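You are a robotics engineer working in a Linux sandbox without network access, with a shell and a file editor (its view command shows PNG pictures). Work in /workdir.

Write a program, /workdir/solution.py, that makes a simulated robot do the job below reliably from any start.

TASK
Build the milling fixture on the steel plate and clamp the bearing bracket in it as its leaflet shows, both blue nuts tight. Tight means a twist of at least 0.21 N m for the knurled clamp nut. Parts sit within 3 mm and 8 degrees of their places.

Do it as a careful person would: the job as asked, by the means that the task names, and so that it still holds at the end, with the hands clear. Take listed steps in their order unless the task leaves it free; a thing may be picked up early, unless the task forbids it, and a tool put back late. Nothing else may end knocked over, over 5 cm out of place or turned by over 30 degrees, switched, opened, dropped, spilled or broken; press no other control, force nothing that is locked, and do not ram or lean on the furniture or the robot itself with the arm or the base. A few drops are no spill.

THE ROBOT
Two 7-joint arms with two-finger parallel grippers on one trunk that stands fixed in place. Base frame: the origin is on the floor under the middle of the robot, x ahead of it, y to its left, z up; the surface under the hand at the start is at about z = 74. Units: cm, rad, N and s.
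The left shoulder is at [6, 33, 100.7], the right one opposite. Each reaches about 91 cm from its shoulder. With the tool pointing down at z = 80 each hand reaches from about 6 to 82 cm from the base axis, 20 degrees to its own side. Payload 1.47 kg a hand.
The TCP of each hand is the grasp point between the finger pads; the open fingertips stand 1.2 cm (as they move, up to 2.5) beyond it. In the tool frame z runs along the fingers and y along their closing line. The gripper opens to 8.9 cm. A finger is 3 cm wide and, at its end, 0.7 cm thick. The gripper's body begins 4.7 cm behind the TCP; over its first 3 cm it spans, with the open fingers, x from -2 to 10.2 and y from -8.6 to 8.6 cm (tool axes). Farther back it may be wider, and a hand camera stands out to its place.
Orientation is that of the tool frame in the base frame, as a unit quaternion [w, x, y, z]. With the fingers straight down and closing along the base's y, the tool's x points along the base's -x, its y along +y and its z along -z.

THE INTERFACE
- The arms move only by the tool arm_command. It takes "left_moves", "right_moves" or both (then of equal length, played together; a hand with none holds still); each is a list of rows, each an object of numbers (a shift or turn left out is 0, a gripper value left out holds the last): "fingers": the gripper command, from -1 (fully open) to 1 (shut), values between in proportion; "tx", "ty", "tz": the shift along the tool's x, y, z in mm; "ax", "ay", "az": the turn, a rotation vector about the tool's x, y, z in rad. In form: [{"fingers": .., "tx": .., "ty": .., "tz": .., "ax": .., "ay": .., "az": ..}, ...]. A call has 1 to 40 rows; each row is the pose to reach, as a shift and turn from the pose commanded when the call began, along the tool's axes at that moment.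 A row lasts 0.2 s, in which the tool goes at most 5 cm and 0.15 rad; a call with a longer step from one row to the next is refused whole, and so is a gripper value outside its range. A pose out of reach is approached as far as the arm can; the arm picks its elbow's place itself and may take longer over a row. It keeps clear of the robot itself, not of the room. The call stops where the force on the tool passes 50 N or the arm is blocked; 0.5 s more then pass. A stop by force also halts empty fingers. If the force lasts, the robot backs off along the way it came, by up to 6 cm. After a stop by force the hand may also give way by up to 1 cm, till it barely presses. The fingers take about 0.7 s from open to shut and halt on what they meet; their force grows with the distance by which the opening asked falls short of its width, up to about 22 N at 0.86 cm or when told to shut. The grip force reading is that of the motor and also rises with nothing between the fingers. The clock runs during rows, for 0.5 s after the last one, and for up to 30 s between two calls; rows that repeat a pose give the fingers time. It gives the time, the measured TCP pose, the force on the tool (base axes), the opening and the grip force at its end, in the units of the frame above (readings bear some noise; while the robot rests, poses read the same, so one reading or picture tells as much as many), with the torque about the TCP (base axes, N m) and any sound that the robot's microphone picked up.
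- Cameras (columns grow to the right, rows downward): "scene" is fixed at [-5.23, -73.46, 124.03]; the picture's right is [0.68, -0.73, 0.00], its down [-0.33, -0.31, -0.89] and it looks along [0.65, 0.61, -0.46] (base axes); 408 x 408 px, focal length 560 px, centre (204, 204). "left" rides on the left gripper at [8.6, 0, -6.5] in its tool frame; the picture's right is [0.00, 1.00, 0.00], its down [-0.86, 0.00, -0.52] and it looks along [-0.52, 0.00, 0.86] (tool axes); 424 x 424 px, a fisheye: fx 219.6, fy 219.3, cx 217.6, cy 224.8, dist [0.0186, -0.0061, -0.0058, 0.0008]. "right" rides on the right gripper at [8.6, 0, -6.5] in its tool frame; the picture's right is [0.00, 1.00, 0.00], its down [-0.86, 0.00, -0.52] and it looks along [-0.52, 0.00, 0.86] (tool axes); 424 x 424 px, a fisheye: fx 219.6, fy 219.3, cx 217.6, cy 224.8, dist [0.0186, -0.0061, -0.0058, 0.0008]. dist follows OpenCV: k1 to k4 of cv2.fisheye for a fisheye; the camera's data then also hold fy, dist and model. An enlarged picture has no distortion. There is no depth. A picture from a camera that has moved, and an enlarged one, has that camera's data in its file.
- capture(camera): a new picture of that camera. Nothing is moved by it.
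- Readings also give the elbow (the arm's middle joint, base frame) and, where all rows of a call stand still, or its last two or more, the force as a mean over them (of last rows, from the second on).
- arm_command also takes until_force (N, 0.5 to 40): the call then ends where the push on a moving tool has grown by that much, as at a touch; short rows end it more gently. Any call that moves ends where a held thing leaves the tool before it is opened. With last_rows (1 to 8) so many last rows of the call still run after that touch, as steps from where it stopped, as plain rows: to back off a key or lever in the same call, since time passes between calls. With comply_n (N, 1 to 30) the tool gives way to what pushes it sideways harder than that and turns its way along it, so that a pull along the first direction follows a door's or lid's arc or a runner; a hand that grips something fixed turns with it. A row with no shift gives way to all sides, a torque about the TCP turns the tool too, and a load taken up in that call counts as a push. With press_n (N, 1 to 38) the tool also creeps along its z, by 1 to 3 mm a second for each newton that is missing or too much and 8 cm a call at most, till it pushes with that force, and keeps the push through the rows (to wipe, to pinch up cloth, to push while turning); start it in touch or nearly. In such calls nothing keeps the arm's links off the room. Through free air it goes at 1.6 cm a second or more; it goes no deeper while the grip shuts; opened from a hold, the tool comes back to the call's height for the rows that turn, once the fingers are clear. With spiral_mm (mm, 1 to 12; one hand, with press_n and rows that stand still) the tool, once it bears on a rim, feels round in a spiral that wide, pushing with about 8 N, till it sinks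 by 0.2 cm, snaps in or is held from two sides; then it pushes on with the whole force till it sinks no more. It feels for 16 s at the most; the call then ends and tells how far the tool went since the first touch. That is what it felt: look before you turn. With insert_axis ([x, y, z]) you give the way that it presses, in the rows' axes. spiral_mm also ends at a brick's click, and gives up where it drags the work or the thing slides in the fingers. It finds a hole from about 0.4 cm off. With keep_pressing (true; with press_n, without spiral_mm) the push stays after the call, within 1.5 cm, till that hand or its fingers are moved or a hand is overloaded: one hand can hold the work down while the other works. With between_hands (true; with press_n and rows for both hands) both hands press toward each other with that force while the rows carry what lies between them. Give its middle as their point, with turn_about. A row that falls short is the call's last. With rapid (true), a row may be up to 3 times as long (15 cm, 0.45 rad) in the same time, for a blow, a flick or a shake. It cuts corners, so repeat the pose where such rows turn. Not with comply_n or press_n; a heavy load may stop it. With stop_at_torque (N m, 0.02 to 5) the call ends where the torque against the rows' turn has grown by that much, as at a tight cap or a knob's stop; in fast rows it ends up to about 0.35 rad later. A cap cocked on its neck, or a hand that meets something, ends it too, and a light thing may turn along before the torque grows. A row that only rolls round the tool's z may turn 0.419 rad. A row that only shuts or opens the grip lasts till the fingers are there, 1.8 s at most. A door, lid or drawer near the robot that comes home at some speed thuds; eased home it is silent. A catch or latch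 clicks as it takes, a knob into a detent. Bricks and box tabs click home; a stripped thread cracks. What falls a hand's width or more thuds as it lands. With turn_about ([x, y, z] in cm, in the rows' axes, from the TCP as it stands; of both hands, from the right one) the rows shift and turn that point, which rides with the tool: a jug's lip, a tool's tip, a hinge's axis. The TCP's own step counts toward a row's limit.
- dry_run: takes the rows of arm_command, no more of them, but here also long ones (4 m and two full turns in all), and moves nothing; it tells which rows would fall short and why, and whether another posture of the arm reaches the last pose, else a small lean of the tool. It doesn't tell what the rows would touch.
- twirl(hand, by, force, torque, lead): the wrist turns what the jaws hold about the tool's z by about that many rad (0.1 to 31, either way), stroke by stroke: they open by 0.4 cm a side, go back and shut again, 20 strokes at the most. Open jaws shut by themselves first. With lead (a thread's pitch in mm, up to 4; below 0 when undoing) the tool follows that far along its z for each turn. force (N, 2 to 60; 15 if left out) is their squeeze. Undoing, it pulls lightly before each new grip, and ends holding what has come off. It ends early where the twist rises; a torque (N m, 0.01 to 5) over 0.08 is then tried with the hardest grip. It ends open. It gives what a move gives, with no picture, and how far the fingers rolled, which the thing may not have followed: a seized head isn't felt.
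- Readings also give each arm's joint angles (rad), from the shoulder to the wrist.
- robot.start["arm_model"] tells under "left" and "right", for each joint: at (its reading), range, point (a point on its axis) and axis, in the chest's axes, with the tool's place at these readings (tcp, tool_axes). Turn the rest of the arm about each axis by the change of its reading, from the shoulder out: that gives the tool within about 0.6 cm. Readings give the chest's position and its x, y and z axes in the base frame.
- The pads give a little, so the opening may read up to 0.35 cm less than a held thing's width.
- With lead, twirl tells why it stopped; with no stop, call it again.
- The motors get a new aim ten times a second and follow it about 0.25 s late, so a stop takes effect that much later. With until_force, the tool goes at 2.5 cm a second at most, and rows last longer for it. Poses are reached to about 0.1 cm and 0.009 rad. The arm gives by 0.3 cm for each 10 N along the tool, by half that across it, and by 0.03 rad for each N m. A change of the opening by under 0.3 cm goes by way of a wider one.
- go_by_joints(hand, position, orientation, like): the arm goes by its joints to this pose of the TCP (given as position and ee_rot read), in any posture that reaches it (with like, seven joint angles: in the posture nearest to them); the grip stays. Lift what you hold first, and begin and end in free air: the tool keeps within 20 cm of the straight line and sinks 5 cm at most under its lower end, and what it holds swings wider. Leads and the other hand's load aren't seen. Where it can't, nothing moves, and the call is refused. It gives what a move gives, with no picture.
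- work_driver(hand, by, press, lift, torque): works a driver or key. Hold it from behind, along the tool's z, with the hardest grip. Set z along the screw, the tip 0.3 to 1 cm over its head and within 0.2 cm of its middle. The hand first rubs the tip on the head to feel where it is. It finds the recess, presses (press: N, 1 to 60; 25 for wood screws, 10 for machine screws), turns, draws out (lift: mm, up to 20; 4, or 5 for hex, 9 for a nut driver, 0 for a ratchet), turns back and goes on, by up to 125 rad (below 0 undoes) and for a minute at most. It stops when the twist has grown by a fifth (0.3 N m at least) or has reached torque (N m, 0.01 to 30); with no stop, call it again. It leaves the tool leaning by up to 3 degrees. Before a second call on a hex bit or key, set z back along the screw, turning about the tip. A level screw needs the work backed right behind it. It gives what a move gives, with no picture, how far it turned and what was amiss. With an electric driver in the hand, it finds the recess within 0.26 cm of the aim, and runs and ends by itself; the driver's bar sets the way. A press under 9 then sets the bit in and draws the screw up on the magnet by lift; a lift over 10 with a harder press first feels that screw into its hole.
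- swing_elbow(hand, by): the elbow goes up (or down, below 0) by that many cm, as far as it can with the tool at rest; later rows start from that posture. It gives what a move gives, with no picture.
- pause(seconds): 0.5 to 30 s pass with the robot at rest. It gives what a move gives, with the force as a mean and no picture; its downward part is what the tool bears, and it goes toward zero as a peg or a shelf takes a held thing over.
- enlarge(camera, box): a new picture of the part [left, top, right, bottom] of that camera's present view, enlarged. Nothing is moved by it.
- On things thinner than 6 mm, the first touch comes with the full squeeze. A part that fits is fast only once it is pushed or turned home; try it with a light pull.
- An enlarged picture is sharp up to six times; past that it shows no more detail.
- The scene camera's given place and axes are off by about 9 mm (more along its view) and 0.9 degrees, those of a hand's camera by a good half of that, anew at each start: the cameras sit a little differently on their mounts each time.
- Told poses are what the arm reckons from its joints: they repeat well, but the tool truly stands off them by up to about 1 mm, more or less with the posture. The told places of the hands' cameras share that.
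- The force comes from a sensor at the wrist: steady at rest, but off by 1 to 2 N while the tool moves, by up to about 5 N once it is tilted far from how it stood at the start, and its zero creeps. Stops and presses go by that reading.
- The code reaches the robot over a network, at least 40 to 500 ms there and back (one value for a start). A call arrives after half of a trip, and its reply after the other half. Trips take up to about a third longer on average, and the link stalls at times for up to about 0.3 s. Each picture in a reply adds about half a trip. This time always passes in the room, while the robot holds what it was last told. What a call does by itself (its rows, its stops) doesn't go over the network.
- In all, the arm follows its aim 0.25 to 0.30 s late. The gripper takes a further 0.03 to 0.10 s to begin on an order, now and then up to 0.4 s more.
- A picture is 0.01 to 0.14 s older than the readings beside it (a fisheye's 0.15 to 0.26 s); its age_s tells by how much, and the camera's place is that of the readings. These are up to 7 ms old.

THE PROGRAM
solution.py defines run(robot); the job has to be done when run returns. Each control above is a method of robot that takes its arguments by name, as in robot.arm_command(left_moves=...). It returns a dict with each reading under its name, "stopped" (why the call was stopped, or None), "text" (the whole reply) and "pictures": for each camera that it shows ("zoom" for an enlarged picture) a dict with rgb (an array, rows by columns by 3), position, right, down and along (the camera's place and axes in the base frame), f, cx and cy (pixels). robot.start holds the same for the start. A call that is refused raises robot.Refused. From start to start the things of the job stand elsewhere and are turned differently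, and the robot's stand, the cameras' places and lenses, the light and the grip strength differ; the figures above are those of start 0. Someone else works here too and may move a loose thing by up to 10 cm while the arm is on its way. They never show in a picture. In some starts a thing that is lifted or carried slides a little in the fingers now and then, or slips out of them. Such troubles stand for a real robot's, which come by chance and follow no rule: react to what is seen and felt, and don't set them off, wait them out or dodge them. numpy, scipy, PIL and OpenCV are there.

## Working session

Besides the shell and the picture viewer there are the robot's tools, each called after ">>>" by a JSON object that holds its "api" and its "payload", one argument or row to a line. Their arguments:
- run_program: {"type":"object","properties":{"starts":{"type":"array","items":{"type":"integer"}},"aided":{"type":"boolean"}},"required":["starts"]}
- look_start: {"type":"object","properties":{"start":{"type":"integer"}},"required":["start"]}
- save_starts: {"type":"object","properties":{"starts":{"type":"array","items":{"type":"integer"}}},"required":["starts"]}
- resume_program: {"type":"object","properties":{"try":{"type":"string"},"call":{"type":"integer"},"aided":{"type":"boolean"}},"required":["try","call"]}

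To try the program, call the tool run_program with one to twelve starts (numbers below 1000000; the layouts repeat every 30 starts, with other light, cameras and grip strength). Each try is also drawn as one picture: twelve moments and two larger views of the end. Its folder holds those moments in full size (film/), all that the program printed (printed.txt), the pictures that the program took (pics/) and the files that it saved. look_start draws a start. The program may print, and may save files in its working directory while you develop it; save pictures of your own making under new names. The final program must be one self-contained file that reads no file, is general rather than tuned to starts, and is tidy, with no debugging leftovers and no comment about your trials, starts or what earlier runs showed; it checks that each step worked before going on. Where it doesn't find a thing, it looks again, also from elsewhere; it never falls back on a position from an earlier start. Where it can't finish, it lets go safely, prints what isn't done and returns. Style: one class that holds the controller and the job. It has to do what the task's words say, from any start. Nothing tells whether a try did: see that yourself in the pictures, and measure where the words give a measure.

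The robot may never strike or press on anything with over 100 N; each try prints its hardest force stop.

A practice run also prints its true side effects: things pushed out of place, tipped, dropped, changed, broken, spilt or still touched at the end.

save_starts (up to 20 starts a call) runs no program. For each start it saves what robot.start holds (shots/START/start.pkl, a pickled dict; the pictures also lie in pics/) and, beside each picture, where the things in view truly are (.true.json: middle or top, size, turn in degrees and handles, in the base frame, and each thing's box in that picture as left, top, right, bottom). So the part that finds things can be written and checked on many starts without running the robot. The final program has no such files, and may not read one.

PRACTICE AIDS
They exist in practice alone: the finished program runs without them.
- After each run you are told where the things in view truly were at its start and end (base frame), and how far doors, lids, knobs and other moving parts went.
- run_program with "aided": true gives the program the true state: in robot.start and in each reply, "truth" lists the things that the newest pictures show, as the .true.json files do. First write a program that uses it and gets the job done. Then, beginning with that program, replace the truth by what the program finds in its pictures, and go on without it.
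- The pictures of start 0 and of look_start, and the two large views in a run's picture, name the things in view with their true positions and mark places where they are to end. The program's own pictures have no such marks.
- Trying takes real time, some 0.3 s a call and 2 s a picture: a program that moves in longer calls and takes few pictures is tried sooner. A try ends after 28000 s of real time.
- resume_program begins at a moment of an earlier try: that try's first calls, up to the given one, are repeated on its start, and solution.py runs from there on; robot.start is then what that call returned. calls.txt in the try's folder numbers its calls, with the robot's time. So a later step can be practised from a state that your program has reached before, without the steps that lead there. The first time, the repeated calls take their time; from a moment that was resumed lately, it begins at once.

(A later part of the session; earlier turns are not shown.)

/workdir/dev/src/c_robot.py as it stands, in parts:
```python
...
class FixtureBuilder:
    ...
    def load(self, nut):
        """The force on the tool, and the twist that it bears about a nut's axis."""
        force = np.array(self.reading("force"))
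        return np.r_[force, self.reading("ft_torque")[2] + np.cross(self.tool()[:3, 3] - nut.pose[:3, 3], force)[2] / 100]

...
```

```bash
cd /workdir; sed -n 470,930p dev/src/c_robot.py
```

```text
        layers = self.obstacles(part)
        here, there = self.grasp_tables(part, part.pose, layers), self.grasp_tables(part, goal, layers, part.kind.stroke)
        best = self.link(part, here, there)
        upright, lying, tilted, unchanged = self.resting_poses(part)
        onward = [(0, there)]
        for rests, drops, worth, at_worst in ((upright, [0], 4, 30), (lying, (0, 0.4, 0.8, 1.2), 9, 30),
                                              (tilted, (0, 0.4), 20, 15), (unchanged, (0, 0.4), 30, 40)):
            for rest in rests if best.cost > worth else []:
                between = self.grasp_tables(part, rest, layers)
                remaining = 1 + min(at_worst, *(cost + self.link(part, between, tables).cost for cost, tables in onward))
                if rests is upright:
                    onward.append((remaining, between))
                for drop in drops:
                    if remaining + 4 * drop < best.cost:
                        step = self.link(part, here, self.grasp_tables(part, raised(rest, drop), layers) if drop else between)
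                        step.cost, step.rest = step.cost + remaining + 4 * drop, raised(rest, drop)
                        best = min(best, step, key=lambda option: option.cost)
        return best

    def plan(self, kind, place):
        """The next move toward filling a place, if there is one: which part, by which hand and grasp, and where to.
        A part that has fallen near the place comes first, as it may be in the way."""
        goal = raised(self.plate @ place, kind.gap)
        steps = [step for step in (self.plan_for(part, goal) for part in self.loose(kind)) if np.isfinite(step.cost)]
        return min(steps, key=lambda step: (apart(step.part.pose, goal) > 2 * kind.radius + 3, step.cost), default=None)

    # ------------------------------------------------------------ taking and placing

    def drag(self, part):
        """Draws a part toward open ground with the shut fingertips pressed on its top, if a hand can get there."""
        skin, layers = apply(part.pose, part.kind.skin), self.obstacles(part)
        top = skin[skin[:, 2] > skin[:, 2].max() - 0.15].mean(0)
        shares = spaced(0, 1, 0.25)

        def hindrance(way):
            swept = apply(invert(self.plate), skin + shares[:, None, None] * way + 0.4 * UP)
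            rubbing = (swept[..., 2] < layers[(0, *map_cells(swept))]).mean()
            return 100 * rubbing + np.linalg.norm(swept[-1].mean(0) - (0, -12, BOARD))

        way = min(ring((0, 0, 0), 4, 1.5)[:, :3], key=hindrance)
        tools = np.array([tool_pose([*top, heading, pitch, 0]) @ frame((1.3, 0, -fingertip(0)))
                          for heading, pitch in lattice(spaced(-2, 2, 0.2), spaced(0.2, 1, 0.1))])
        paths = [frame(share * way) @ tools for share in shares]
        room = sum(self.clearance_cost(layers, path, 0) for path in paths)
        costs = [(cost, hand, tool) for hand in SHOULDERS
                 for cost, tool in zip(room + sum(self.effort(hand, path) for path in paths), tools) if np.isfinite(cost)]
        for _, hand, tool in sorted(costs, key=lambda choice: choice[0])[:12]:
            if self.travel(raised(tool, 3), hand, [tool, frame(way) @ tool]):
                self.set_fingers(0)
                if not self.glide(raised(tool, -0.6), 0.15, until_force=3):
                    self.glide(frame(way) @ self.tool(), 0.2, press_n=4, insert_axis=self.downward())
                self.glide(raised(self.tool(), 3), 0.8)
                self.set_fingers(FULL_OPENING / 2)
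                return

    def downward(self):
        return (-UP @ self.tool()[:3, :3]).tolist()

    def last_look(self, part):
        """A part's pose by a look from where the hand is, or None if it is not there. If it is hidden, touch has to tell."""
        kind = part.kind
        if self.hidden(apply(part.pose, kind.skin), self.tool()[None], part)[0] > 0.4:
            return part.pose
        view = self.look(part.pose[:3, 3], kind.radius + 1.2)
        seen = locate(view, kind.shape, part.pose, [0.2, 0.2, 0.04, 0.01, 0.01, 0.01 if kind.round else 0.03])
        return seen if apart(seen, part.pose) < 0.7 and clarity([view], kind, seen) > STILL_THERE else None

    def reach_for(self, step):
        """Puts the open fingers round a part, aiming by a last look. Gives the way back, or None if the part is gone."""
        part, kind = step.part, step.part.kind
        closing = step.tool[:3, 1]
        away = UP - closing[2] * closing
        lowest = apply(step.tool, hand_points(step.width)[0])[:, 2].min()
        back = frame(away * max(apply(part.pose, kind.points)[:, 2].max() + 1.2 - lowest, 2.5) / away[2])
        if not self.travel(back @ step.tool, step.hand, [step.tool, step.target]):
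            raise RuntimeError(f"the arm cannot take the {kind.name} that way")
        self.set_fingers(step.width + FINGER_PLAY)
        seen = self.last_look(part)
        if seen is not None:
            tool = seen @ invert(part.pose) @ step.tool
            part.pose, part.width = seen, step.width
            self.glide(back @ tool)
            if self.glide(tool, 0.4, until_force=6) or apart(self.tool(), tool) < 0.25:
                part.grip = invert(self.tool()) @ tool @ invert(step.grasp)
                return back @ tool
            self.glide(back @ tool)
        self.barred.append((self.hand, step.tool))
        return None

    def way_out(self, part):
        """The least sideways shift that brings the held part out from under a placed one, so that it can be lifted."""
        shifts = np.array([frame(shift) for shift in sorted(lattice(*[spaced(-3, 3, 0.25)] * 2, [0]), key=np.linalg.norm)])
        poses = invert(self.plate) @ shifts @ raised(part.pose, 0.4)
        if not collides(with_margins(self.heights_of(self.roofs())), poses[:1], part.kind.skin, 0)[0]:
            return shifts[0]
        layers = self.obstacles(part)
        room = self.clearance_cost(layers, shifts @ raised(self.tool(), 0.4), part.width)
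        return shifts[np.argmin(collides(layers, poses, part.kind.skin, 1) | np.isinf(room))]

    def lift(self, part, above):
        """Lifts the part that the fingers have shut on. Tells whether it came free."""
        start, shift = self.tool(), self.way_out(part)
        if shift[:3, 3].any():
            self.glide(shift @ raised(start, 0.15), 0.2, until_force=6)
            above = frame((*(self.tool() - start)[:2, 3], 0)) @ above
        return self.glide(above, 0.5, until_force=12)

    def miss(self, part):
        """Forgets a part that was not as it seemed: it has been moved, or if it never showed well it was a mistake."""
        if part.shown < SURE:
            self.set_aside(part)
        else:
            self.lose(part, part.pose)

    def pick(self, step):
        part = step.part
        above = self.reach_for(step)
        if above is None:
            self.miss(part)
            raise RuntimeError(f"the {part.kind.name} is not as it was")
        self.set_fingers(0)
        if abs(self.reading("gripper_width") - step.width + 0.05) > 0.35:
            self.set_fingers(step.width + FINGER_PLAY)
            self.glide(above)
            self.miss(part)
            raise RuntimeError(f"the fingers missed the {part.kind.name}")
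        self.held, part.origin = part, self.tool() @ part.grip
        part.grip[1, 3] = 0
        if not self.lift(part, above):
            self.let_go(part)
            part.placed = any(apart(part.pose, self.plate @ place) < 1.2 for place in part.kind.places if part.kind.stroke)
            if not part.placed:
                self.barred.append((self.hand, step.tool))
                self.lose(part, part.pose)
            raise RuntimeError(f"the {part.kind.name} is held fast")

    def check_hold(self):
        """Sees how the part really sits in the fingers, and tells how far that is from what was thought."""
        part, kind, tool = self.held, self.held.kind, self.tool()
        expected = tool @ part.grip
        view = self.look(expected[:3, 3], kind.radius + 1.2)
        turns = [(0, angle, 0) for angle in np.radians(np.arange(-42, 43, 6))]
        poses = [locate(view, kind.shape, raised(expected, -slide), [0.1, 0.08, 0.08, 0.005, 0.03, 0.005], tool[:3, :3])
                 for slide in (0, 0.4, 0.8)]
        poses.append(locate(view, kind.shape, expected, [0.4, 0.08, 0.3, 0.005, 0.05, 0.005], tool[:3, :3], turns))
        shown = np.array([clarity([view], kind, pose) for pose in poses])
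        if shown.max() < 0.2:
            raise RuntimeError(f"the {kind.name} does not show in the fingers")
        aside = np.array([np.linalg.norm((pose - expected)[:2, 3]) for pose in poses])
        part.pose = poses[np.argmax(shown - np.minimum([0, 0.06, 0.06, 0.12] + 0.3 * aside, 0.13))]
        part.grip = invert(tool) @ part.pose
        return np.abs(apply(part.pose, kind.skin) - apply(expected, kind.skin)).max()

    def carry(self, goal, height, stroke=0.0):
        """Brings the held part to this height over its goal, and gives the goal as turned to suit the hand."""
        part, kind = self.held, self.held.kind
        alike = spins(72) if kind.round else kind.alike
        tools = goal @ alike @ invert(part.grip)
        layers = self.obstacles(part)
        room = np.minimum(*(self.clearance_cost(layers, raised(tools, rise), part.width) + 8 * rise for rise in (0, 0.25)))
        for _ in range(5):
            costs = self.over_stroke(self.effort(self.hand, tools) + room + 20 * np.abs(alike[:, 2, 1]), stroke)
            best = costs.argmin()
            if np.isfinite(costs[best]) and self.travel(raised(tools[best], height), self.hand, [tools[best]]):
                return goal @ alike[best]
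        raise RuntimeError(f"the arm cannot bring the {kind.name} there")

    def hover(self, goal, height, stroke=0.0):
        """Like carry, but comes anew if the part turns out to have slid in the fingers."""
        for _ in range(3):
            turned_goal = self.carry(goal, height, stroke)
            if self.check_hold() < 0.35:
                break
        return turned_goal

    def aim(self, goal):
        """The tool pose that puts the held part at the goal, with as little turning as its shape allows."""
        part = self.held
        if part.kind.round:
            between = goal[:3, :3].T @ self.tool()[:3, :3] @ part.grip[:3, :3]
            goal = goal @ frame(axes=turn(z=np.arctan2(between[1, 0] - between[0, 1], between[0, 0] + between[1, 1])))
        return goal @ invert(part.grip)

    def let_go(self, part):
        self.held = None
        self.set_fingers(part.width + FINGER_PLAY)
        lowest = apply(self.tool(), hand_points(part.width)[0])[:, 2].min()
        self.glide(raised(self.tool(), max(apply(part.pose, part.kind.points)[:, 2].max() + 1.2 - lowest, 2)), 0.8)

    def set_down(self, rest, watching=True):
        """Puts the held part down on the bench, and looks how it has come to lie."""
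        part = self.held
        rest = self.hover(rest, 1.5) if watching else self.carry(rest, 1.5)
        tool = self.aim(rest)
        self.glide(raised(tool, 0.5 if watching else 1.5))
        self.glide(raised(tool, -0.5), 0.06, until_force=3)
        part.pose = self.tool() @ part.grip
        self.let_go(part)
        self.lose(part, part.pose)
        self.identify(part.kind, self.over_bench(part.pose[:3, 3]))

    def insert(self, place):
        """Puts the held part in its place on the plate, or starts it on its thread."""
        part, kind = self.held, self.held.kind
        entry = kind.entry - kind.gap
        for attempt in range(4):
            goal = self.hover(raised(self.plate @ place, kind.gap), entry + 0.8, kind.stroke)
            goal = self.plate_as_seen() @ invert(self.plate) @ goal
            tool = self.aim(goal)
            home = tool[2, 3] + (THREAD_LENGTH + 0.2 if kind.stroke else 0.25 + 0.6 * kind.gap + 2 * slant(goal))
            self.glide(raised(tool, entry + 0.4))
            self.glide(raised(tool, -0.3), 0.12, until_force=4 if kind.stroke else 6)
            if attempt and self.tool()[2, 3] > home:
                self.feel_in()
            if self.tool()[2, 3] < home + 0.1 * bool(kind.stroke) and (not kind.stroke or self.start_thread(part)):
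                part.pose = raised(self.plate @ place, THREAD_LENGTH if kind.stroke else 0)
                self.let_go(part)
                part.placed = self.shows_in_place(part)
                if part.placed:
                    return
                self.lose(part, part.pose)
                raise RuntimeError(f"the {kind.name} does not show in its place")
            self.glide(raised(self.tool(), tool[2, 3] + entry + 0.8 - self.tool()[2, 3]), 0.4)
        raise RuntimeError(f"the {kind.name} did not go home")

    def feel_in(self):
        self.play([self.commanded[self.hand]] * 3, press_n=9, spiral_mm=4, insert_axis=self.downward())
        self.commanded[self.hand] = course_of(self.tool(), self.commanded[self.hand][3])

    def shows_in_place(self, part):
        """Whether a part shows where it was put, if need be from other sides."""
        point, radius = part.pose[:3, 3], part.kind.radius + 1.2
        for offset in (None, *SIDE_VIEWS):
            view = self.view_from(point, offset, 0, radius, self.hand) if offset else self.look(point, radius)
            seen = locate(view, part.kind.shape, part.pose, [0.14, 0.14, 0.05, 0.02, 0.02, 0.03])
            if apart(seen, part.pose) < 0.45 and clarity([view], part.kind, seen) > STILL_THERE:
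                return True
        return False

    # ------------------------------------------------------------ the nuts

    def round_nut(self, nut, headings):
        """Courses with the tool at these headings round a nut's axis, as it now stands to the nut."""
        return [np.r_[nut.pose[:3, 3] + turn(z=heading) @ nut.arm, heading, nut.lean] for heading in headings]

    def take_bearings(self, nut):
        course = self.commanded[self.hand]
        nut.arm, nut.lean = turn(z=-course[3]) @ (course[:3] - nut.pose[:3, 3]), course[4:]

    def swing(self, nut, heading, pace=0.14, **options):
        """Turns the hand round a nut's axis to a heading. Tells whether it got there."""
        start = self.commanded[self.hand][3]
        headings = np.linspace(start, heading, int(abs(heading - start) / pace) + 2)
        return self.play(self.round_nut(nut, headings), **options, **({"rapid": True} if pace > 0.15 else {}))

    def stroke_limits(self, nut):
        """The first and last heading of the longest stroke that the arm can make from here round a nut."""
        now = self.commanded[self.hand]
        headings = now[3] + 0.1 * np.arange(-52, 53)
        tools = np.array([tool_pose(course) for course in self.round_nut(nut, headings)])
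        room = self.clearance_cost(self.obstacles(nut), raised(tools, 0.15), nut.width)
        stretches = np.cumsum(~np.isfinite(arm_strain(self.hand, tools) + room) & (headings != now[3]))
        free = headings[stretches == stretches[52]][1:]
        for trim in (0.05, 0.15, 0.25, 0.35):
            first, last = np.quantile(np.r_[free, now[3]], (1 - trim, trim))
            way = np.r_[np.linspace(now[3], first, 12), np.linspace(first, last, 20)]
            if first - last > 0.3 and self.reaches([now, *self.round_nut(nut, way)]):
                return first, last
        self.barred.append((self.hand, self.tool()))
        raise RuntimeError("the arm has no room to turn the nut")

    def load(self, nut):
        """The force on the tool, and the twist that it bears about a nut's axis."""
        force = np.array(self.reading("force"))
        return np.r_[force, self.reading("ft_torque")[2] + np.cross(self.tool()[:3, 3] - nut.pose[:3, 3], force)[2] / 100]

    def start_thread(self, nut):
        """Turns the held nut on the end of its stud under a light push, and tries by a light pull whether it has taken."""
        nut.pose = self.tool() @ nut.grip
        self.take_bearings(nut)
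        heading = self.commanded[self.hand][3] - nut.kind.stroke
        self.swing(nut, heading, press_n=4, insert_axis=self.downward(), stop_at_torque=0.2)
        self.commanded[self.hand] = course_of(self.tool(), heading)
        before = self.tool()
        self.glide(raised(before, 1.2), 0.08, until_force=7)
        return apart(self.tool(), before) < 0.4

    def torque_here(self, nut):
        return self.commanded[self.hand][3], self.load(nut)[3]

    def final_stroke(self, nut, first, last):
        """Turns a nut that is near its seat in small steps, up to the twist aimed at. Gives the most that it bore.
        The wrist's zero changes with the heading, so it is read with open fingers at both ends of the stroke."""
        def twists(readings, zeros):
            headings, torques = np.transpose(readings)
            return torques - np.interp(headings, *np.transpose(sorted(zeros)))

        zeros = [self.torque_here(nut)]
        self.swing(nut, min(first, zeros[0][0] + 1.2))
        zeros.append(self.torque_here(nut))
        self.set_fingers(0)
        readings = []
        for heading in np.arange(zeros[1][0], min(last, zeros[1][0] - 0.1), -0.035)[1:31]:
            self.swing(nut, heading)
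            readings.append(self.torque_here(nut))
            if twists(readings, zeros)[-1] > TIGHTEN_TO:
                break
        self.set_fingers(nut.width + FINGER_PLAY)
        self.sink(nut, zeros[1][0])
        return twists(readings, [zeros[1], self.torque_here(nut)]).max()

    def running_stroke(self, nut, first, last):
        """Turns a free nut by a whole stroke, quickly while it is far from its seat. Tells whether it has come snug.
        The force that goes with the grip shows how far the hand is off the nut's axis."""
        brisk = 0.3 if np.abs(nut.lean).max() < 0.05 else 0.14
        self.swing(nut, first, brisk)
        self.set_fingers(0)
        pace, torque = (brisk, 0.25) if nut.pose[2, 3] - NUT_SEAT > 0.28 else (0.14, 0.12)
        snug = not self.swing(nut, last, pace, stop_at_torque=torque)
        held = self.load(nut)
        self.set_fingers(nut.width + FINGER_PLAY)
        self.sink(nut, first)
        if not snug:
            nut.pose = frame((*np.clip(0.007 * (held - self.load(nut))[:2], -0.08, 0.08), 0)) @ nut.pose
        return snug

    def sink(self, nut, since):
        """Notes how far the nut has gone down its thread since the hand had that heading."""
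        travel = THREAD_PITCH * (since - self.commanded[self.hand][3]) / (2 * np.pi)
        nut.pose = raised(nut.pose, -np.clip(nut.pose[2, 3] - NUT_SEAT, 0, max(travel, 0)))

    def tighten(self, nut):
        """Screws a started nut down stroke by stroke, and tightens it."""
        rise = nut.pose[2, 3] - NUT_SEAT
        tables = self.grasp_tables(nut, raised(nut.pose, -rise), self.obstacles(nut), nut.kind.stroke)
        step = self.link(nut, tables, tables)
        step.tool = raised(step.tool, rise)
        if not np.isfinite(step.cost):
            self.barred = []
            raise RuntimeError("no way to turn the nut was found")
        if self.reach_for(step) is None:
            raise RuntimeError("the fingers did not get round the nut")
        self.take_bearings(nut)
        snug, nut.twist, good_strokes = nut.twist > 0.1, 0.0, 0
        try:
            for _ in range(60):
                if snug:
                    nut.twist = self.final_stroke(nut, *self.stroke_limits(nut))
                    snug, good_strokes = nut.twist > 0.1, good_strokes + (nut.twist > TIGHT + 0.04)
                else:
                    snug = self.running_stroke(nut, *self.stroke_limits(nut))
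                if nut.twist > TIGHTEN_TO - 0.02 or good_strokes >= 3 and nut.twist > TIGHT + 0.04:
                    break
        finally:
            self.let_go(nut)
        if nut.twist < TIGHT + 0.04:
            raise RuntimeError("the nut did not come tight")
        nut.pose = raised(nut.pose, NUT_SEAT - nut.pose[2, 3])
        if not self.shows_in_place(nut):
            raise RuntimeError("the nut does not show on its seat")

    # ------------------------------------------------------------ the job

    def empty_hand(self):
        """After a step that failed: puts down what the hand still holds, to be looked for afresh."""
        part = self.held
        upright, lying = self.resting_poses(part)[:2]
        for drop, rest in product((0, 0.5, 1.2), [*upright, part.origin, *lying]):
            if self.held:
                with suppress(RuntimeError):
                    self.set_down(raised(rest, drop), watching=False)
        if self.held:
            self.glide(raised(self.tool(), PLATE_TOP + TABLE - self.tool()[2, 3]), 0.3, until_force=3)
            part.pose = self.tool() @ part.grip
            self.let_go(part)
            self.lose(part, part.pose)

    def persist(self, tries, failure, step, *arguments):
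        """Repeats a step while it raises or tells that there is more to do."""
        for _ in range(tries):
            try:
                if not step(*arguments):
                    return
            except TROUBLES as trouble:
                print(f"Trying again: {trouble}.")
                if self.held:
                    with suppress(*TROUBLES):
                        self.empty_hand()
        raise RuntimeError(failure)

    def try_otherwise(self, kind):
        """With no way to take a part: first has the whole bench searched afresh, and the next time drags the part."""
        self.barred = []
        for part in self.loose(kind):
            if self.was_awkward(part.pose[:3, 3]) and part.shown > SURE:
                self.lose(part, part.pose)
                self.drag(part)
            else:
                self.set_aside(part)

    def advance(self, kind, place):
        """Moves a part into a place, or nearer to it. Tells whether there is more to do."""
        if any(part.placed and part.kind is kind and apart(part.pose, self.plate @ place) < 1.2 for part in self.parts):
            return False
        if kind.name in self.last_seen and self.missing(kind) or not self.loose(kind):
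            self.search(kind, place)
        step = self.plan(kind, place)
        if step is None:
            self.try_otherwise(kind)
            raise RuntimeError(f"no {kind.name} was found that a hand can take")
        self.pick(step)
        if step.rest is None:
            self.insert(place)
        else:
            self.set_down(step.rest)
        return True

    def prepare(self):
        for self.hand in ("left", "right", "left", "right"):
            if not self.parked():
                self.unwind()
        self.find_plate()
        for hand in ("left", "right"):
            self.calibrate_camera(hand)
        views = self.survey(SURVEY)
        self.backdrop = backdrop(views, self.plate)
        self.take_stock(views, self.kit, patience=4)

    def nuts(self):
        return [part for part in self.parts if part.placed and part.kind.stroke]

    def report(self):
        for kind in self.kit:
            count = len(kind.places) - sum(part.placed for part in self.parts if part.kind is kind)
            if count:
                print(f"Not done: {count} x {kind.name} not in place.")
        twists = [nut.twist for nut in self.nuts()]
        print(f"Twist measured on the nuts (N m): {', '.join(f'{twist:.2f}' for twist in twists) or 'none'}.")
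        if sum(twist >= TIGHT for twist in twists) < len(STUDS):
            print("Not done: not both nuts are tight.")

    def build(self):
        try:
            self.persist(3, "the bench could not be surveyed", self.prepare)
            for kind in self.kit:
                for place in kind.places:
                    self.persist(16, f"a {kind.name} could not be put in its place", self.advance, kind, place)
            for nut in self.nuts() + self.nuts()[:1]:
                self.persist(6, "a nut could not be tightened", self.tighten, nut)
        except RuntimeError as trouble:
            print(f"Stopping: {trouble}.")
        try:
            self.persist(2, "a hand could not be parked", self.park)
        except RuntimeError as trouble:
            print(f"Not done: {trouble}.")
        self.report()


def run(robot):
    FixtureBuilder(robot).build()
```

```bash
cd /workdir; cat dev/src/z_debug.py; cat dev/t_flip.py; cat dev/st.py; cat dev/t_one.py; cat dev/src/x_drop.py
```

```text
# ================= DEBUG (development only)
import time as _time, pickle as _pickle, traceback as _tb, functools as _ft
np.set_printoptions(precision=2, suppress=True, linewidth=220)
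_log = open("log.txt", "w", buffering=1); _joints = open("joints.txt", "w", buffering=1); _STATE = None; _B = [None]; _n = [0]; _calls = [0]; _truth = {}; _events = []
def L(*a):
    b = _B[0]; print("[%4.0f c%d]" % (b.readings.get("clock", 0), _calls[0]), *a, file=_log)
def short(x):
    b = _B[0]
    if isinstance(x, Record):
        if hasattr(x, "name"): return x.name.split()[-1]
        if hasattr(x, "part"): return "%s %s cost %.1f w%.1f tool %s rest %s" % (short(x.part), x.hand, x.cost, x.width, course_of(x.tool, 0), short(x.rest) if x.rest is not None else "-")
        if hasattr(x, "kind"): return short(x.kind) + short(x.pose)
        return "rec"
    if isinstance(x, np.ndarray) and x.shape == (4, 4): return "%s T%.0f" % (x[:3, 3], np.degrees(slant(x)))
    if isinstance(x, (tuple, float)): return str(np.round(x, 2))
    if isinstance(x, list): return "[%d]" % len(x)
    return str(x)
def overlay(views, shape, pose, tag):
    ims = []
    for v in views:
        im = np.uint8(np.clip(v.rgb[..., ::-1], 0, 255)).copy()
        for u in outline(v, shape, pose)[1]: cv2.circle(im, (int(u[0] + .5), int(u[1] + .5)), 1, (0, 255, 255), -1)
        im = cv2.resize(im, (360, 360), interpolation=cv2.INTER_AREA); cv2.putText(im, "%d %s" % (_n[0], tag), (3, 14), 0, .5, (255, 255, 255), 1); ims.append(im)
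    cv2.imwrite("o%03d_%s.jpg" % (_n[0], tag.split()[0]), np.hstack(ims)); _n[0] += 1
    return _n[0] - 1
def near_truth(kind, pose):
    ts = [t for t in _truth.get("now", []) if t["name"].split()[-1] == kind.name.split()[-1]]
    if not ts: return ""
    t = min(ts, key=lambda t: np.linalg.norm(pose[:3, 3] - t["centre"])); return "err %s trueT%d" % (pose[:3, 3] - t["centre"], t["tilt"])
_where = [""]
_clarity = clarity; _cases = []; _make_view = make_view
def make_view(picture, tool, width, mount, white):
    v = _make_view(picture, tool, width, mount, white); v.raw = dict(key=(list(picture["position"]), picture["f"], picture["cx"]), tool=tool, width=width, mount=mount, white=white); return v
def clarity(views, kind, pose):
    c = _clarity(views, kind, pose); s = support(views, kind.shape, pose).mean()
    n = overlay(views, kind.shape, pose, "%s %s %.2f %.2f" % (_where[-1], short(kind), s, c))
    L("   shows#%d" % n, _where[-1], short(kind), short(pose), "%.2f" % s, "/%.2f" % c, "LOW" if c < 0.42 else "", near_truth(kind, pose))
    _cases.append(dict(n=n, where=_where[-1], kind=kind.name, pose=pose, views=[v.raw for v in views], plate=_B[0].plate, point=_point[0], truth=_truth.get("now")))
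    return c
_point = [None]; _rec = FixtureBuilder.recognise
def _rec2(self, views, kind, point): _point[0] = point; return _rec(self, views, kind, point)
FixtureBuilder.recognise = _rec2
class Spy:
    def __init__(s, r): s.r = r; s.start = r.start; s.Refused = r.Refused
    def __getattr__(s, name):
        def f(**k):
            r = getattr(s.r, name)(**k); _calls[0] += 1; h = _B[0].hand
            if "truth" in r and name in ("enlarge", "capture"): _truth["now"] = r["truth"]
            if h + "_joint angles" in r: print(_calls[0], h, _where[-1], np.array(r[h + "_position"]), np.array(r[h + "_joint angles"]), np.array(r[h + "_elbow"]), file=_joints)
            opts = {a: b for a, b in k.items() if "moves" not in a}
            if name == "dry_run":
                if any("short" in key for key in r): L("   dry:", r["text"][:400].replace("\n", " "), "J", np.array(_B[0].reading("joint angles")))
            elif name != "enlarge" and (opts or r.get("stopped")):
                L("    ", name, opts, "->", np.array(r[h + "_position"]), "F", np.array(r[h + "_force"]), "M", np.array(r[h + "_ft_torque"]), "w", r[h + "_gripper_width"], "g", r[h + "_grasp_force"], "|", str(r.get("stopped"))[:70])
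            odd = {a: b for a, b in r.items() if not a.startswith(("left_", "right_", "chest", "left joints", "right joints", "stopped")) and a not in ("text", "pictures", "clock", "truth")}
            if odd and name not in ("dry_run", "enlarge"): L("   ODD", str(odd)[:260])
            return r
        return f
def _wrap(name):
    f = getattr(FixtureBuilder, name)
    def g(self, *a, **k):
        t = _time.process_time(); _where.append(name)
        try: r = f(self, *a, **k)
        except RuntimeError as e:
            if not hasattr(e, "told"): e.told = 1; L("!!", name, *map(short, a), "RAISED", e); _events.append("%.0f:%s" % (self.readings["clock"], e))
            raise
        finally: _where.pop()
        extra = ""
        if name == "plate_as_seen": extra = "shift %s rot %s" % ((r - self.plate)[:3, 3], 100 * Rotation.from_matrix(r[:3, :3] @ self.plate[:3, :3].T).as_rotvec())
        if name in ("check_hold", "pick") and self.held: extra = "grip %s axis %s w %.2f" % (self.held.grip[:3, 3], self.held.grip[:3, 2], self.reading("gripper_width"))
        if name == "carry": extra = "course %s" % self.commanded[self.hand]
        if name == "aim": extra = "course %s" % course_of(r, 0)
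        if name == "stroke_limits": extra = "nut %s" % a[0].pose[:3, 3]
        if name == "calibrate_camera": extra = "%s %s" % (self.plate[:3, 3], self.mount[self.hand][:3, 3])
        if name == "load": L("    load", r, "w", self.reading("gripper_width"), "h %.2f" % self.commanded[self.hand][3]); return r
        if name == "advance" and not r: return r
        if name == "pick": extra += " F %s" % np.array(self.reading("force"))
        L(name, *map(short, a), "=>", short(r) if r is not None else "", extra, "cpu%.1f" % (_time.process_time() - t))
        if name in ("advance", "prepare", "tighten"): _save(self)
        return r
    setattr(FixtureBuilder, name, g)
def _save(b):
    st = {k: v for k, v in b.__dict__.items() if k not in ("robot", "kit", "parts", "readings", "held", "bench", "floor", "prepare")}
    st["parts"] = [dict(p.__dict__, kind=b.kit.index(p.kind) if 0 else [k.name for k in b.kit].index(p.kind.name)) for p in b.parts]
    st["held"] = next((i for i, p in enumerate(b.parts) if p is b.held), None); st["calls"] = _calls[0]; st["readings"] = {k: v for k, v in b.readings.items() if k not in ("pictures", "text", "truth")}
    st["backdrop"] = st["backdrop"].astype(np.float16); st["lens"] = {h: dict(p, rgb=p["rgb"][:, :1]) for h, p in b.robot.start["pictures"].items()}
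    import zlib; open("state_%d.z" % _calls[0], "wb").write(zlib.compress(_pickle.dumps(st))); L("saved state", _calls[0])
def _load(robot):
    import zlib, base64
    st = _pickle.loads(zlib.decompress(base64.b64decode(_STATE))); spy = Spy(robot)
    spy.start = dict(st.pop("readings"), **robot.start); spy.start["pictures"] = st.pop("lens"); _calls[0] = st.pop("calls")
    spy.start.setdefault("arm_model", {h: {"axis": [[0, 0, 1]] * 7} for h in SHOULDERS})
    b = FixtureBuilder(spy); held = st.pop("held"); b.__dict__.update(st); b.backdrop = b.backdrop.astype(np.float32)
    b.parts = [Record(**dict(p, kind=b.kit[p["kind"]])) for p in st["parts"]]; b.held = None if held is None else b.parts[held]
    b.prepare = lambda: None
    return b
_main = lambda b: b.build()
for _name in ("find_plate calibrate_camera identify search plan reach_for pick check_hold carry aim set_down plate_as_seen insert feel_in shows_in_place advance prepare "
              "way_out lift tighten start_thread load final_stroke drag stroke_limits unwind".split()):
    if hasattr(FixtureBuilder, _name): _wrap(_name)
_print = print
def run(robot):
    global print
    b = _load(robot) if _STATE else FixtureBuilder(Spy(robot)); _B[0] = b
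    print = lambda *a, **k: _print(*a, **k) if k or not str(a[0]).startswith("Trying") else None
    try: _main(b)
    except Exception: _print(_tb.format_exc()[-300:]); L(_tb.format_exc())
    _pickle.dump(_cases, open("cases.pkl", "wb"))
    _print("placed", sum(p.placed for p in b.parts), "cpu %.0f" % _time.process_time(), "events", len(_events))
from st import *
import glob
out=[]
for d in sorted(sum((glob.glob('/workdir/runs/'+p) for p in sys.argv[2:]),[])):
    if not os.path.exists(d+'/cases.pkl'): continue
    C=cases(d); prev=None
    for c in C:
        k=c['k']; key=(c['where'],tuple(c['views'][0]['key'][0]),c['views'][0]['key'][1]); same=key==prev; prev=key
        if same or not c['truth'] or not k.flips: continue
        ts=[t for t in c['truth'] if t['name'].split()[-1]==c['kind'].split()[-1]]
        if not ts: continue
        t=min(ts,key=lambda t:np.linalg.norm(c['pose'][:3,3]-t['centre'])); e=np.linalg.norm(c['pose'][:3,3]-t['centre'])
        if e>0.9: continue
        try: vs=c['get']()
        except KeyError: continue
        sp=[.15]*3+[.03]*3
        f=lambda p: fit(vs,k.shape,p,sp,(0.2,0.12,0.08,0.05))
        a=max(clarity(vs,k,p) for p in (c['pose'],f(c['pose']))); b=max(clarity(vs,k,f(c['pose']@fl)) for fl in k.flips)
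        out.append((c['kind'].split()[-1],c['where'],a,b,e,abs(np.degrees(slant(c['pose']))-t['tilt']),d[-12:],c['n'],t['tilt']))
pickle.dump(out,open(sys.argv[1],'wb'))
import sys,time; sys.path.insert(0,'/workdir/dev')
from lib import *; import pickle,zlib,glob
class R: start=pickle.load(open('/workdir/shots/0/start.pkl','rb'))
B=FixtureBuilder(R); KIT=B.kit
def load(path):
    st=pickle.loads(zlib.decompress(open(path,'rb').read())); st.pop('lens'); st.pop('calls'); held=st.pop('held')
    B.__dict__.update(st); B.backdrop=B.backdrop.astype(np.float32); B.parts=[Record(**dict(p,kind=KIT[p['kind']])) for p in st['parts']]; B.held=None
def first_state(d): return min(glob.glob(d+'/state_*.z'),key=lambda f:int(f.split('_')[-1][:-2]))
def pitches(k,t): return {h:sorted(set(int(round(np.degrees(np.arctan2(g[0,2],-g[2,2])))) for g in k.grasps.tools[np.isfinite(t[h].costs)])) for h in t}
def diag(part,goal,V=0):
    layers=B.obstacles(part); k=part.kind
    here=B.grasp_tables(part,part.pose,layers); there=B.grasp_tables(part,goal,layers,k.stroke)
    print(k.name,part.pose[:3,3],part.pose[:3,2],'here',pitches(k,here)); print('  there',pitches(k,there))
    for lying in (0,1):
        for r in B.resting_poses(part)[lying]:
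            b=B.grasp_tables(part,r,layers); print('  rest',r[:3,3],r[:3,2],'%.1f %.1f'%(B.link(part,here,b).cost,B.link(part,b,there).cost), pitches(k,b) if V else '')
def show_map(name,layers=None):
    H=B.obstacles()[0] if layers is None else layers[0]
    cv2.imwrite(name,cv2.applyColorMap(cv2.flip(np.uint8(np.clip((H+2.9)*28,0,255)),0),cv2.COLORMAP_TURBO))
import json,os
def pics(d):
    out=[]
    for f in sorted(glob.glob(d+'/pics/*zoom.json')):
        j=json.load(open(f)); j['file']=f[:-5]+'.png'; out.append(j)
    return out
def rgb(j): return cv2.imread(j['file'])[...,::-1].copy()
def survey_views(d):
    joints={int(l.split()[0]):l.split()[1] for l in open(d+'/joints.txt')}; vs=[]
    P=pics(d); k=[i for i,j in enumerate(P) if abs(j['along'][1])<0.45 and j['position'][2]>96 and i>=9][:10]
    for j in [P[i] for i in k]:
        n=int(os.path.basename(j['file']).split('_')[0]); h=joints[max(c for c in joints if c<=n)]
        v=make_view(dict(j,rgb=rgb(j)),np.eye(4),8.88,B.mount[h],B.white[h]); v.tool=v.told@invert(CAMERA); vs.append(v)
    return vs
def cases(d):
    P={(tuple(j['position']),j['f'],j['cx']):j for j in pics(d)}; C=pickle.load(open(d+'/cases.pkl','rb'))
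    for c in C:
        c['k']=[k for k in KIT if k.name==c['kind']][0]
        def views(c=c):
            js=[P[tuple(v['key'][0]),v['key'][1],v['key'][2]] for v in c['views']]
            return [make_view(dict(j,rgb=rgb(j)),v['tool'],v['width'],v['mount'],v['white']) for j,v in zip(js,c['views'])]
        c['get']=views
    return C
def draw(v,sh,p):
    im=np.uint8(np.clip(v.rgb[...,::-1],0,255)).copy()
    if p is not None:
        for u in outline(v,sh,p)[1]: cv2.circle(im,(int(u[0]+.5),int(u[1]+.5)),1,(0,255,255),-1)
    return im
from st import *
d='/workdir/runs/'+sys.argv[1]; load(first_state(d)); B.parts=[]
c=[c for c in cases(d) if c['n']==int(sys.argv[2])][0]; vs=c['get'](); k=c['k']; B.plate=c['plate']
import lib
G=B.recognise.__func__.__globals__; lp=G['likely_poses']
def lp2(*a,**kw):
    r=lp(*a,**kw)
    for p in r: print('guess',p[:3,3]-c['pose'][:3,3],Rotation.from_matrix(c['pose'][:3,:3].T@p[:3,:3]).as_euler('ZYX',degrees=True))
    return r
G['likely_poses']=lp2
p=B.recognise(vs,k,c['point']); print(c['point'],c['pose'][:3,3],p[:3,3],[ (clarity(vs,k,q),contrast(vs,k,q)) for q in (c['pose'],p)])
cv2.imwrite('/tmp/m.png',np.hstack([draw(v,k.shape,p) for v in vs]+[np.uint8(255*painted(vs[0],k.colour))[...,None].repeat(3,2)]))

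# stress test: let parts fall over the plate on purpose, no tightening
_rng = np.random.default_rng(); _dropped = set(); _insert = FixtureBuilder.insert; _persist = FixtureBuilder.persist
_P = {"rest pad": .0, "locating pin": .2, "heel post": .1, "bearing bracket": .5, "clamping strap": .7, "thick washer": .9, "clamp nut": .9}
def _drop_insert(self, place):
    part = self.held; key = (part.kind.name, tuple(place[:2, 3]))
    if key not in _dropped:
        _dropped.add(key)
        if _rng.random() < _P[part.kind.name]:
            off = _rng.uniform(-1, 1, 2) * _rng.choice([.6, 2.5, 4, 4]); h = _rng.uniform(8, 11)
            self.carry(self.plate @ frame((*off, h - place[2, 3])) @ place, 0)
            L("!! DROP", short(part.kind), "uv", place[:2, 3] + off, "h %.1f" % h)
            self.set_fingers(part.width + 1.0); self.set_fingers(0)
    return _insert(self, place)
FixtureBuilder.insert = _drop_insert
FixtureBuilder.persist = lambda self, tries, *a: _persist(self, min(tries, 9), *a)
FixtureBuilder.tighten = lambda self, nut: None
_take = FixtureBuilder.take_stock
def _take2(self, views, kinds, *a, **k):
    if len(kinds) == 1:
        ts = [t for t in _truth.get("now", []) if t["name"].split()[-1] == kinds[0].name.split()[-1]]
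        L("  TRUE", [(np.round(apply(invert(self.plate), t["centre"]), 1).tolist(), int(t["tilt"])) for t in ts])
    return _take(self, views, kinds, *a, **k)
FixtureBuilder.take_stock = _take2
```

```bash
cd /workdir; ls -la /tmp/*.pkl 2>/dev/null; ls runs | sed 's/_start.*//' | sort | uniq -c; cat dev/lib.py; df -h /workdir | tail -1
```

```text
-rw-r--r-- 1 agent agent  168242 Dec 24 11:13 /tmp/f1.pkl
-rw-r--r-- 1 agent agent  154300 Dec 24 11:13 /tmp/f2.pkl
-rw-r--r-- 1 agent agent 8090770 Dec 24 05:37 /tmp/rows.pkl
-rw-r--r-- 1 agent agent  157651 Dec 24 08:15 /tmp/weak.pkl
      1 003
      1 004
      1 005
      4 006
     12 007
      3 008
      3 009
      1 010
      1 011
      4 012
     12 013
     12 014
      1 015
     12 016
     12 017
     12 018
     12 019
     12 020
     12 021
import glob
exec(''.join(open(f).read() for f in sorted(glob.glob('/workdir/dev/src/[abc]_*.py'))))
np.set_printoptions(precision=2,suppress=True,linewidth=200)
/dev/vda        252G  6.1G   76G   8% /
```

```bash
cd /workdir; python3 - <<'E'
import pickle, numpy as np, collections
o=pickle.load(open('/tmp/f1.pkl','rb'))+pickle.load(open('/tmp/f2.pkl','rb'))
g=collections.defaultdict(list)
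for r in o: g[r[0],r[1]].append(r)
for k,v in sorted(g.items()):
    d=np.array([r[3]-r[2] for r in v])
    print(k,len(v),np.round(np.percentile(d,[0,50,90,98,100]),2), [(r[6][-3:],r[7],round(r[3]-r[2],2),round(r[2],2),int(r[5])) for r in v if r[3]-r[2]>0.0])
E
```

```text
('nut', 'check_hold') 93 [-0.46 -0.32 -0.18 -0.04  0.12] [('331', 176, np.float64(0.12), np.float64(0.67), 178)]
('nut', 'identify') 137 [-0.41 -0.28 -0.09  0.04  0.08] [('332', 140, np.float64(0.08), np.float64(0.63), 0), ('332', 152, np.float64(0.01), np.float64(0.6), 0), ('332', 160, np.float64(0.02), np.float64(0.58), 0), ('332', 161, np.float64(0.06), np.float64(0.55), 0), ('335', 128, np.float64(0.04), np.float64(0.58), 0), ('175', 112, np.float64(0.08), np.float64(0.64), 0), ('306', 153, np.float64(0.03), np.float64(0.64), 0)]
('nut', 'reach_for') 160 [-0.45 -0.29 -0.19  0.07  0.17] [('331', 175, np.float64(0.05), np.float64(0.78), 179), ('332', 147, np.float64(0.08), np.float64(0.56), 0), ('332', 153, np.float64(0.13), np.float64(0.65), 0), ('335', 135, np.float64(0.13), np.float64(0.72), 0), ('340', 129, np.float64(0.02), np.float64(0.33), 46), ('340', 140, np.float64(0.04), np.float64(0.61), 0), ('340', 146, np.float64(0.17), np.float64(0.64), 0)]
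('nut', 'shows_in_place') 130 [-0.4  -0.27 -0.2  -0.15 -0.03] []
('pad', 'check_hold') 214 [-0.59 -0.38 -0.32 -0.29 -0.22] []
('pad', 'identify') 192 [-0.5  -0.35 -0.29 -0.23 -0.21] []
('pad', 'reach_for') 187 [-0.43 -0.35 -0.28 -0.23 -0.1 ] []
('pad', 'shows_in_place') 144 [-0.38 -0.32 -0.25 -0.22 -0.19] []
('pin', 'check_hold') 139 [-0.35 -0.23 -0.14 -0.    0.26] [('142', 40, np.float64(0.03), np.float64(0.35), 0), ('330', 48, np.float64(0.26), np.float64(0.35), 178), ('330', 52, np.float64(0.26), np.float64(0.33), 178)]
('pin', 'identify') 173 [-0.32 -0.18 -0.11 -0.01  0.19] [('133', 67, np.float64(0.02), np.float64(0.19), 14), ('330', 13, np.float64(0.1), np.float64(0.46), 0), ('311', 71, np.float64(0.19), np.float64(0.56), 0)]
('pin', 'reach_for') 141 [-0.25 -0.17 -0.11 -0.05  0.16] [('330', 47, np.float64(0.16), np.float64(0.65), 0)]
('pin', 'shows_in_place') 94 [-0.2  -0.15 -0.12 -0.09 -0.02] []
('post', 'check_hold') 120 [-0.3  -0.16 -0.12 -0.08 -0.04] []
('post', 'identify') 140 [-0.28 -0.22 -0.13 -0.1   0.12] [('152', 57, np.float64(0.12), np.float64(0.49), 0)]
('post', 'reach_for') 114 [-0.34 -0.21 -0.16 -0.14 -0.1 ] []
('post', 'shows_in_place') 90 [-0.28 -0.16 -0.13 -0.05 -0.04] []
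('strap', 'check_hold') 166 [-0.22 -0.09 -0.05 -0.01  0.23] [('333', 82, np.float64(0.23), np.float64(0.49), 0), ('335', 84, np.float64(0.13), np.float64(0.61), 174), ('338', 78, np.float64(0.17), np.float64(0.62), 179)]
('strap', 'identify') 234 [-0.17 -0.09 -0.05  0.04  0.15] [('333', 80, np.float64(0.15), np.float64(0.69), 1), ('335', 82, np.float64(0.04), np.float64(0.64), 175), ('337', 87, np.float64(0.02), np.float64(0.79), 176), ('338', 76, np.float64(0.01), np.float64(0.7), 179), ('308', 98, np.float64(0.05), np.float64(0.31), 15), ('308', 102, np.float64(0.03), np.float64(0.28), 14), ('308', 104, np.float64(0.0), np.float64(0.3), 6), ('308', 106, np.float64(0.05), np.float64(0.29), 4), ('308', 108, np.float64(0.04), np.float64(0.29), 13), ('308', 111, np.float64(0.0), np.float64(0.31), 6), ('308', 113, np.float64(0.01), np.float64(0.32), 5), ('310', 107, np.float64(0.07), np.float64(0.65), 0)]
('strap', 'reach_for') 181 [-0.17 -0.11 -0.06  0.    0.23] [('333', 81, np.float64(0.23), np.float64(0.61), 1), ('335', 83, np.float64(0.08), np.float64(0.67), 175), ('338', 77, np.float64(0.1), np.float64(0.75), 179), ('341', 99, np.float64(0.04), np.float64(0.73), 0)]
('strap', 'shows_in_place') 80 [-0.18 -0.11 -0.04  0.05  0.14] [('335', 88, np.float64(0.14), np.float64(0.74), 178), ('338', 82, np.float64(0.11), np.float64(0.66), 177), ('165', 89, np.float64(0.01), np.float64(0.74), 0)]
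```

```bash
cd /workdir; cat dev/tiles.py; python3 dev/tiles.py 021:332:147 021:332:153 021:335:135 021:340:140 021:340:146 021:341:99; for x in 332:147 332:153 335:135 340:140 340:146 341:99; do grep -A4 "shows#${x#*:} " runs/021_start${x%:*}/log.txt | cut -c1-220; echo; done
```

```text
import sys,cv2,glob,numpy as np
# tiles.py RUN:START:N ... -> /tmp/m.png
tiles=[]
for a in sys.argv[1:]:
    r,s,n=a.split(':'); im=cv2.imread(glob.glob(f'/workdir/runs/{int(r):03d}_start{s}/o{int(n):03d}_*.jpg')[0])
    tiles+=[im[:,k:k+360] for k in range(0,im.shape[1],360)]
while len(tiles)%4: tiles.append(np.zeros_like(tiles[0]))
cv2.imwrite('/tmp/m.png',np.vstack([np.hstack(tiles[i:i+4]) for i in range(0,len(tiles),4)]))
[1566 c851]    shows#147 reach_for nut [70.35 -0.01 75.71] T180 0.44 /0.56  err [0.05 0.09 0.01] trueT180
[1566 c852]    ODD {'stops so far': 1}
[1567 c853]      arm_command {'until_force': 6} -> [71.03  0.01 77.76] F [-0.3 -0.6 -0.9] M [ 0.1  -0.04  0.02] w 3.95 g 0.1 | None
[1567 c853]    ODD {'stops so far': 1}
[1569 c853] reach_for nut[70.35 -0.01 75.71] T180 right cost 42.4 w2.9 tool [71.03 -0.03 77.74 -0.    0.17 -0.  ] rest [46.98 -0.93 75.71] T180 => [71.07 -0.02 80.42] T170  cpu0.3

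[1613 c872]    shows#153 reach_for nut [46.8  -1.11 75.7 ] T180 0.53 /0.65  err [-0.1  -0.01 -0.  ] trueT180
[1613 c873]    ODD {'stops so far': 1}
[1615 c874]      arm_command {'until_force': 6} -> [46.19 -2.22 77.47] F [-2.1 -1.4 -2.3] M [ 0.37 -0.28 -0.12] w 4.0 g 0.1 | None
[1615 c874]    ODD {'stops so far': 1}
[1617 c874] reach_for nut[46.8  -1.11 75.7 ] T180 right cost 8.4 w2.9 tool [46.29 -2.11 77.47  1.05  1.05 -0.  ] rest [46.98 -0.93 76.65] T90 => [46.16 -2.22 80.17] T120  cpu0.3

[1496 c737]    shows#135 reach_for nut [73.06 12.83 77.63] T180 0.57 /0.69  err [-0.14  0.13 -0.07] trueT180
[1498 c739]      arm_command {'until_force': 6} -> [73.02 14.09 79.38] F [-0.5  0.8  1. ] M [ 0.07 -0.04  0.07] w 3.96 g 0.0 | None
[1500 c739] reach_for nut[73.06 12.83 77.63] T180 left cost 8.6 w2.9 tool [73.03 14.22 79.39 -1.57  1.05 -0.  ] rest [52.13 -0.1  76.64] T90 => [73.07 14.11 82.1 ] T120  cpu0.2
[1501 c740] way_out nut[73.06 12.83 77.63] T180 => [0. 0. 0.] T0  cpu0.0
[1501 c741]      arm_command {'until_force': 12} -> [73.06 14.16 82.12] F [-0.3  0.7  0.5] M [ 0.05 -0.02  0.04] w 2.96 g 28.6 | None

[1281 c741]    shows#140 reach_for nut [ 76.94 -10.    77.77] T180 0.46 /0.58  err [0.14 0.3  0.07] trueT180
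[1282 c743]      arm_command {'until_force': 6} -> [ 77.13 -10.02  79.93] F [-0.6  0.1 -0.3] M [ 0.   -0.1  -0.01] w 3.92 g 0.1 | None
[1284 c743] reach_for nut[ 76.94 -10.    77.77] T180 right cost 42.7 w2.9 tool [ 77.   -10.07  79.9   -0.01   0.17  -0.  ] rest [57.23 -0.64 75.71] T180 => [ 77.14 -10.    82.47] T170  cpu0.3
[1285 c744] way_out nut[ 76.94 -10.    77.77] T180 => [0. 0. 0.] T0  cpu0.0
[1285 c745]      arm_command {'until_force': 12} -> [77.16 -9.98 82.41] F [-0.4  0.4 -0.2] M [-0.03 -0.06 -0.02] w 2.97 g 22.7 | None

[1324 c762]    shows#146 reach_for nut [57.2  -0.74 75.7 ] T180 0.51 /0.63  err [-0.    0.16  0.  ] trueT180
[1325 c764]      arm_command {'until_force': 6} -> [56.27 -1.67 77.46] F [-0.5  0.2  0.4] M [-0.01 -0.02 -0.09] w 3.96 g 0.0 | None
[1327 c764] reach_for nut[57.2  -0.74 75.7 ] T180 right cost 8.5 w2.9 tool [56.3  -1.61 77.47  0.77  1.05 -0.  ] rest [57.23 -0.64 76.65] T90 => [56.27 -1.64 80.18] T120  cpu0.3
[1328 c765] way_out nut[57.2  -0.74 75.7 ] T180 => [0. 0. 0.] T0  cpu0.0
[1328 c766]      arm_command {'until_force': 12} -> [56.26 -1.65 80.19] F [-0.6  0.4 -0.4] M [ 0.02 -0.08 -0.11] w 2.79 g 22.6 | None

[ 899 c469]    shows#99 reach_for strap [53.84 -0.32 75.4 ] T0 0.60 /0.72  err [0.04 0.08 0.  ] trueT0
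[ 900 c471]      arm_command {'until_force': 6} -> [53.91 -0.34 77.5 ] F [-0.4 -0.5 -0.2] M [ 0.09 -0.04 -0.01] w 3.47 g 0.0 | None
[ 902 c471] reach_for strap[53.84 -0.32 75.4 ] T0 right cost 0.9 w2.4 tool [53.87 -0.15 77.54  1.58 -0.   -0.  ] rest - => [53.84 -0.3  80.04] T180  cpu0.4
[ 903 c472] way_out strap[53.84 -0.32 75.4 ] T0 => [0. 0. 0.] T0  cpu0.0
[ 903 c473]      arm_command {'until_force': 12} -> [53.84 -0.34 80.05] F [-0.4 -0.5 -2.1] M [ 0.09 -0.05 -0.01] w 2.39 g 21.4 | None
```

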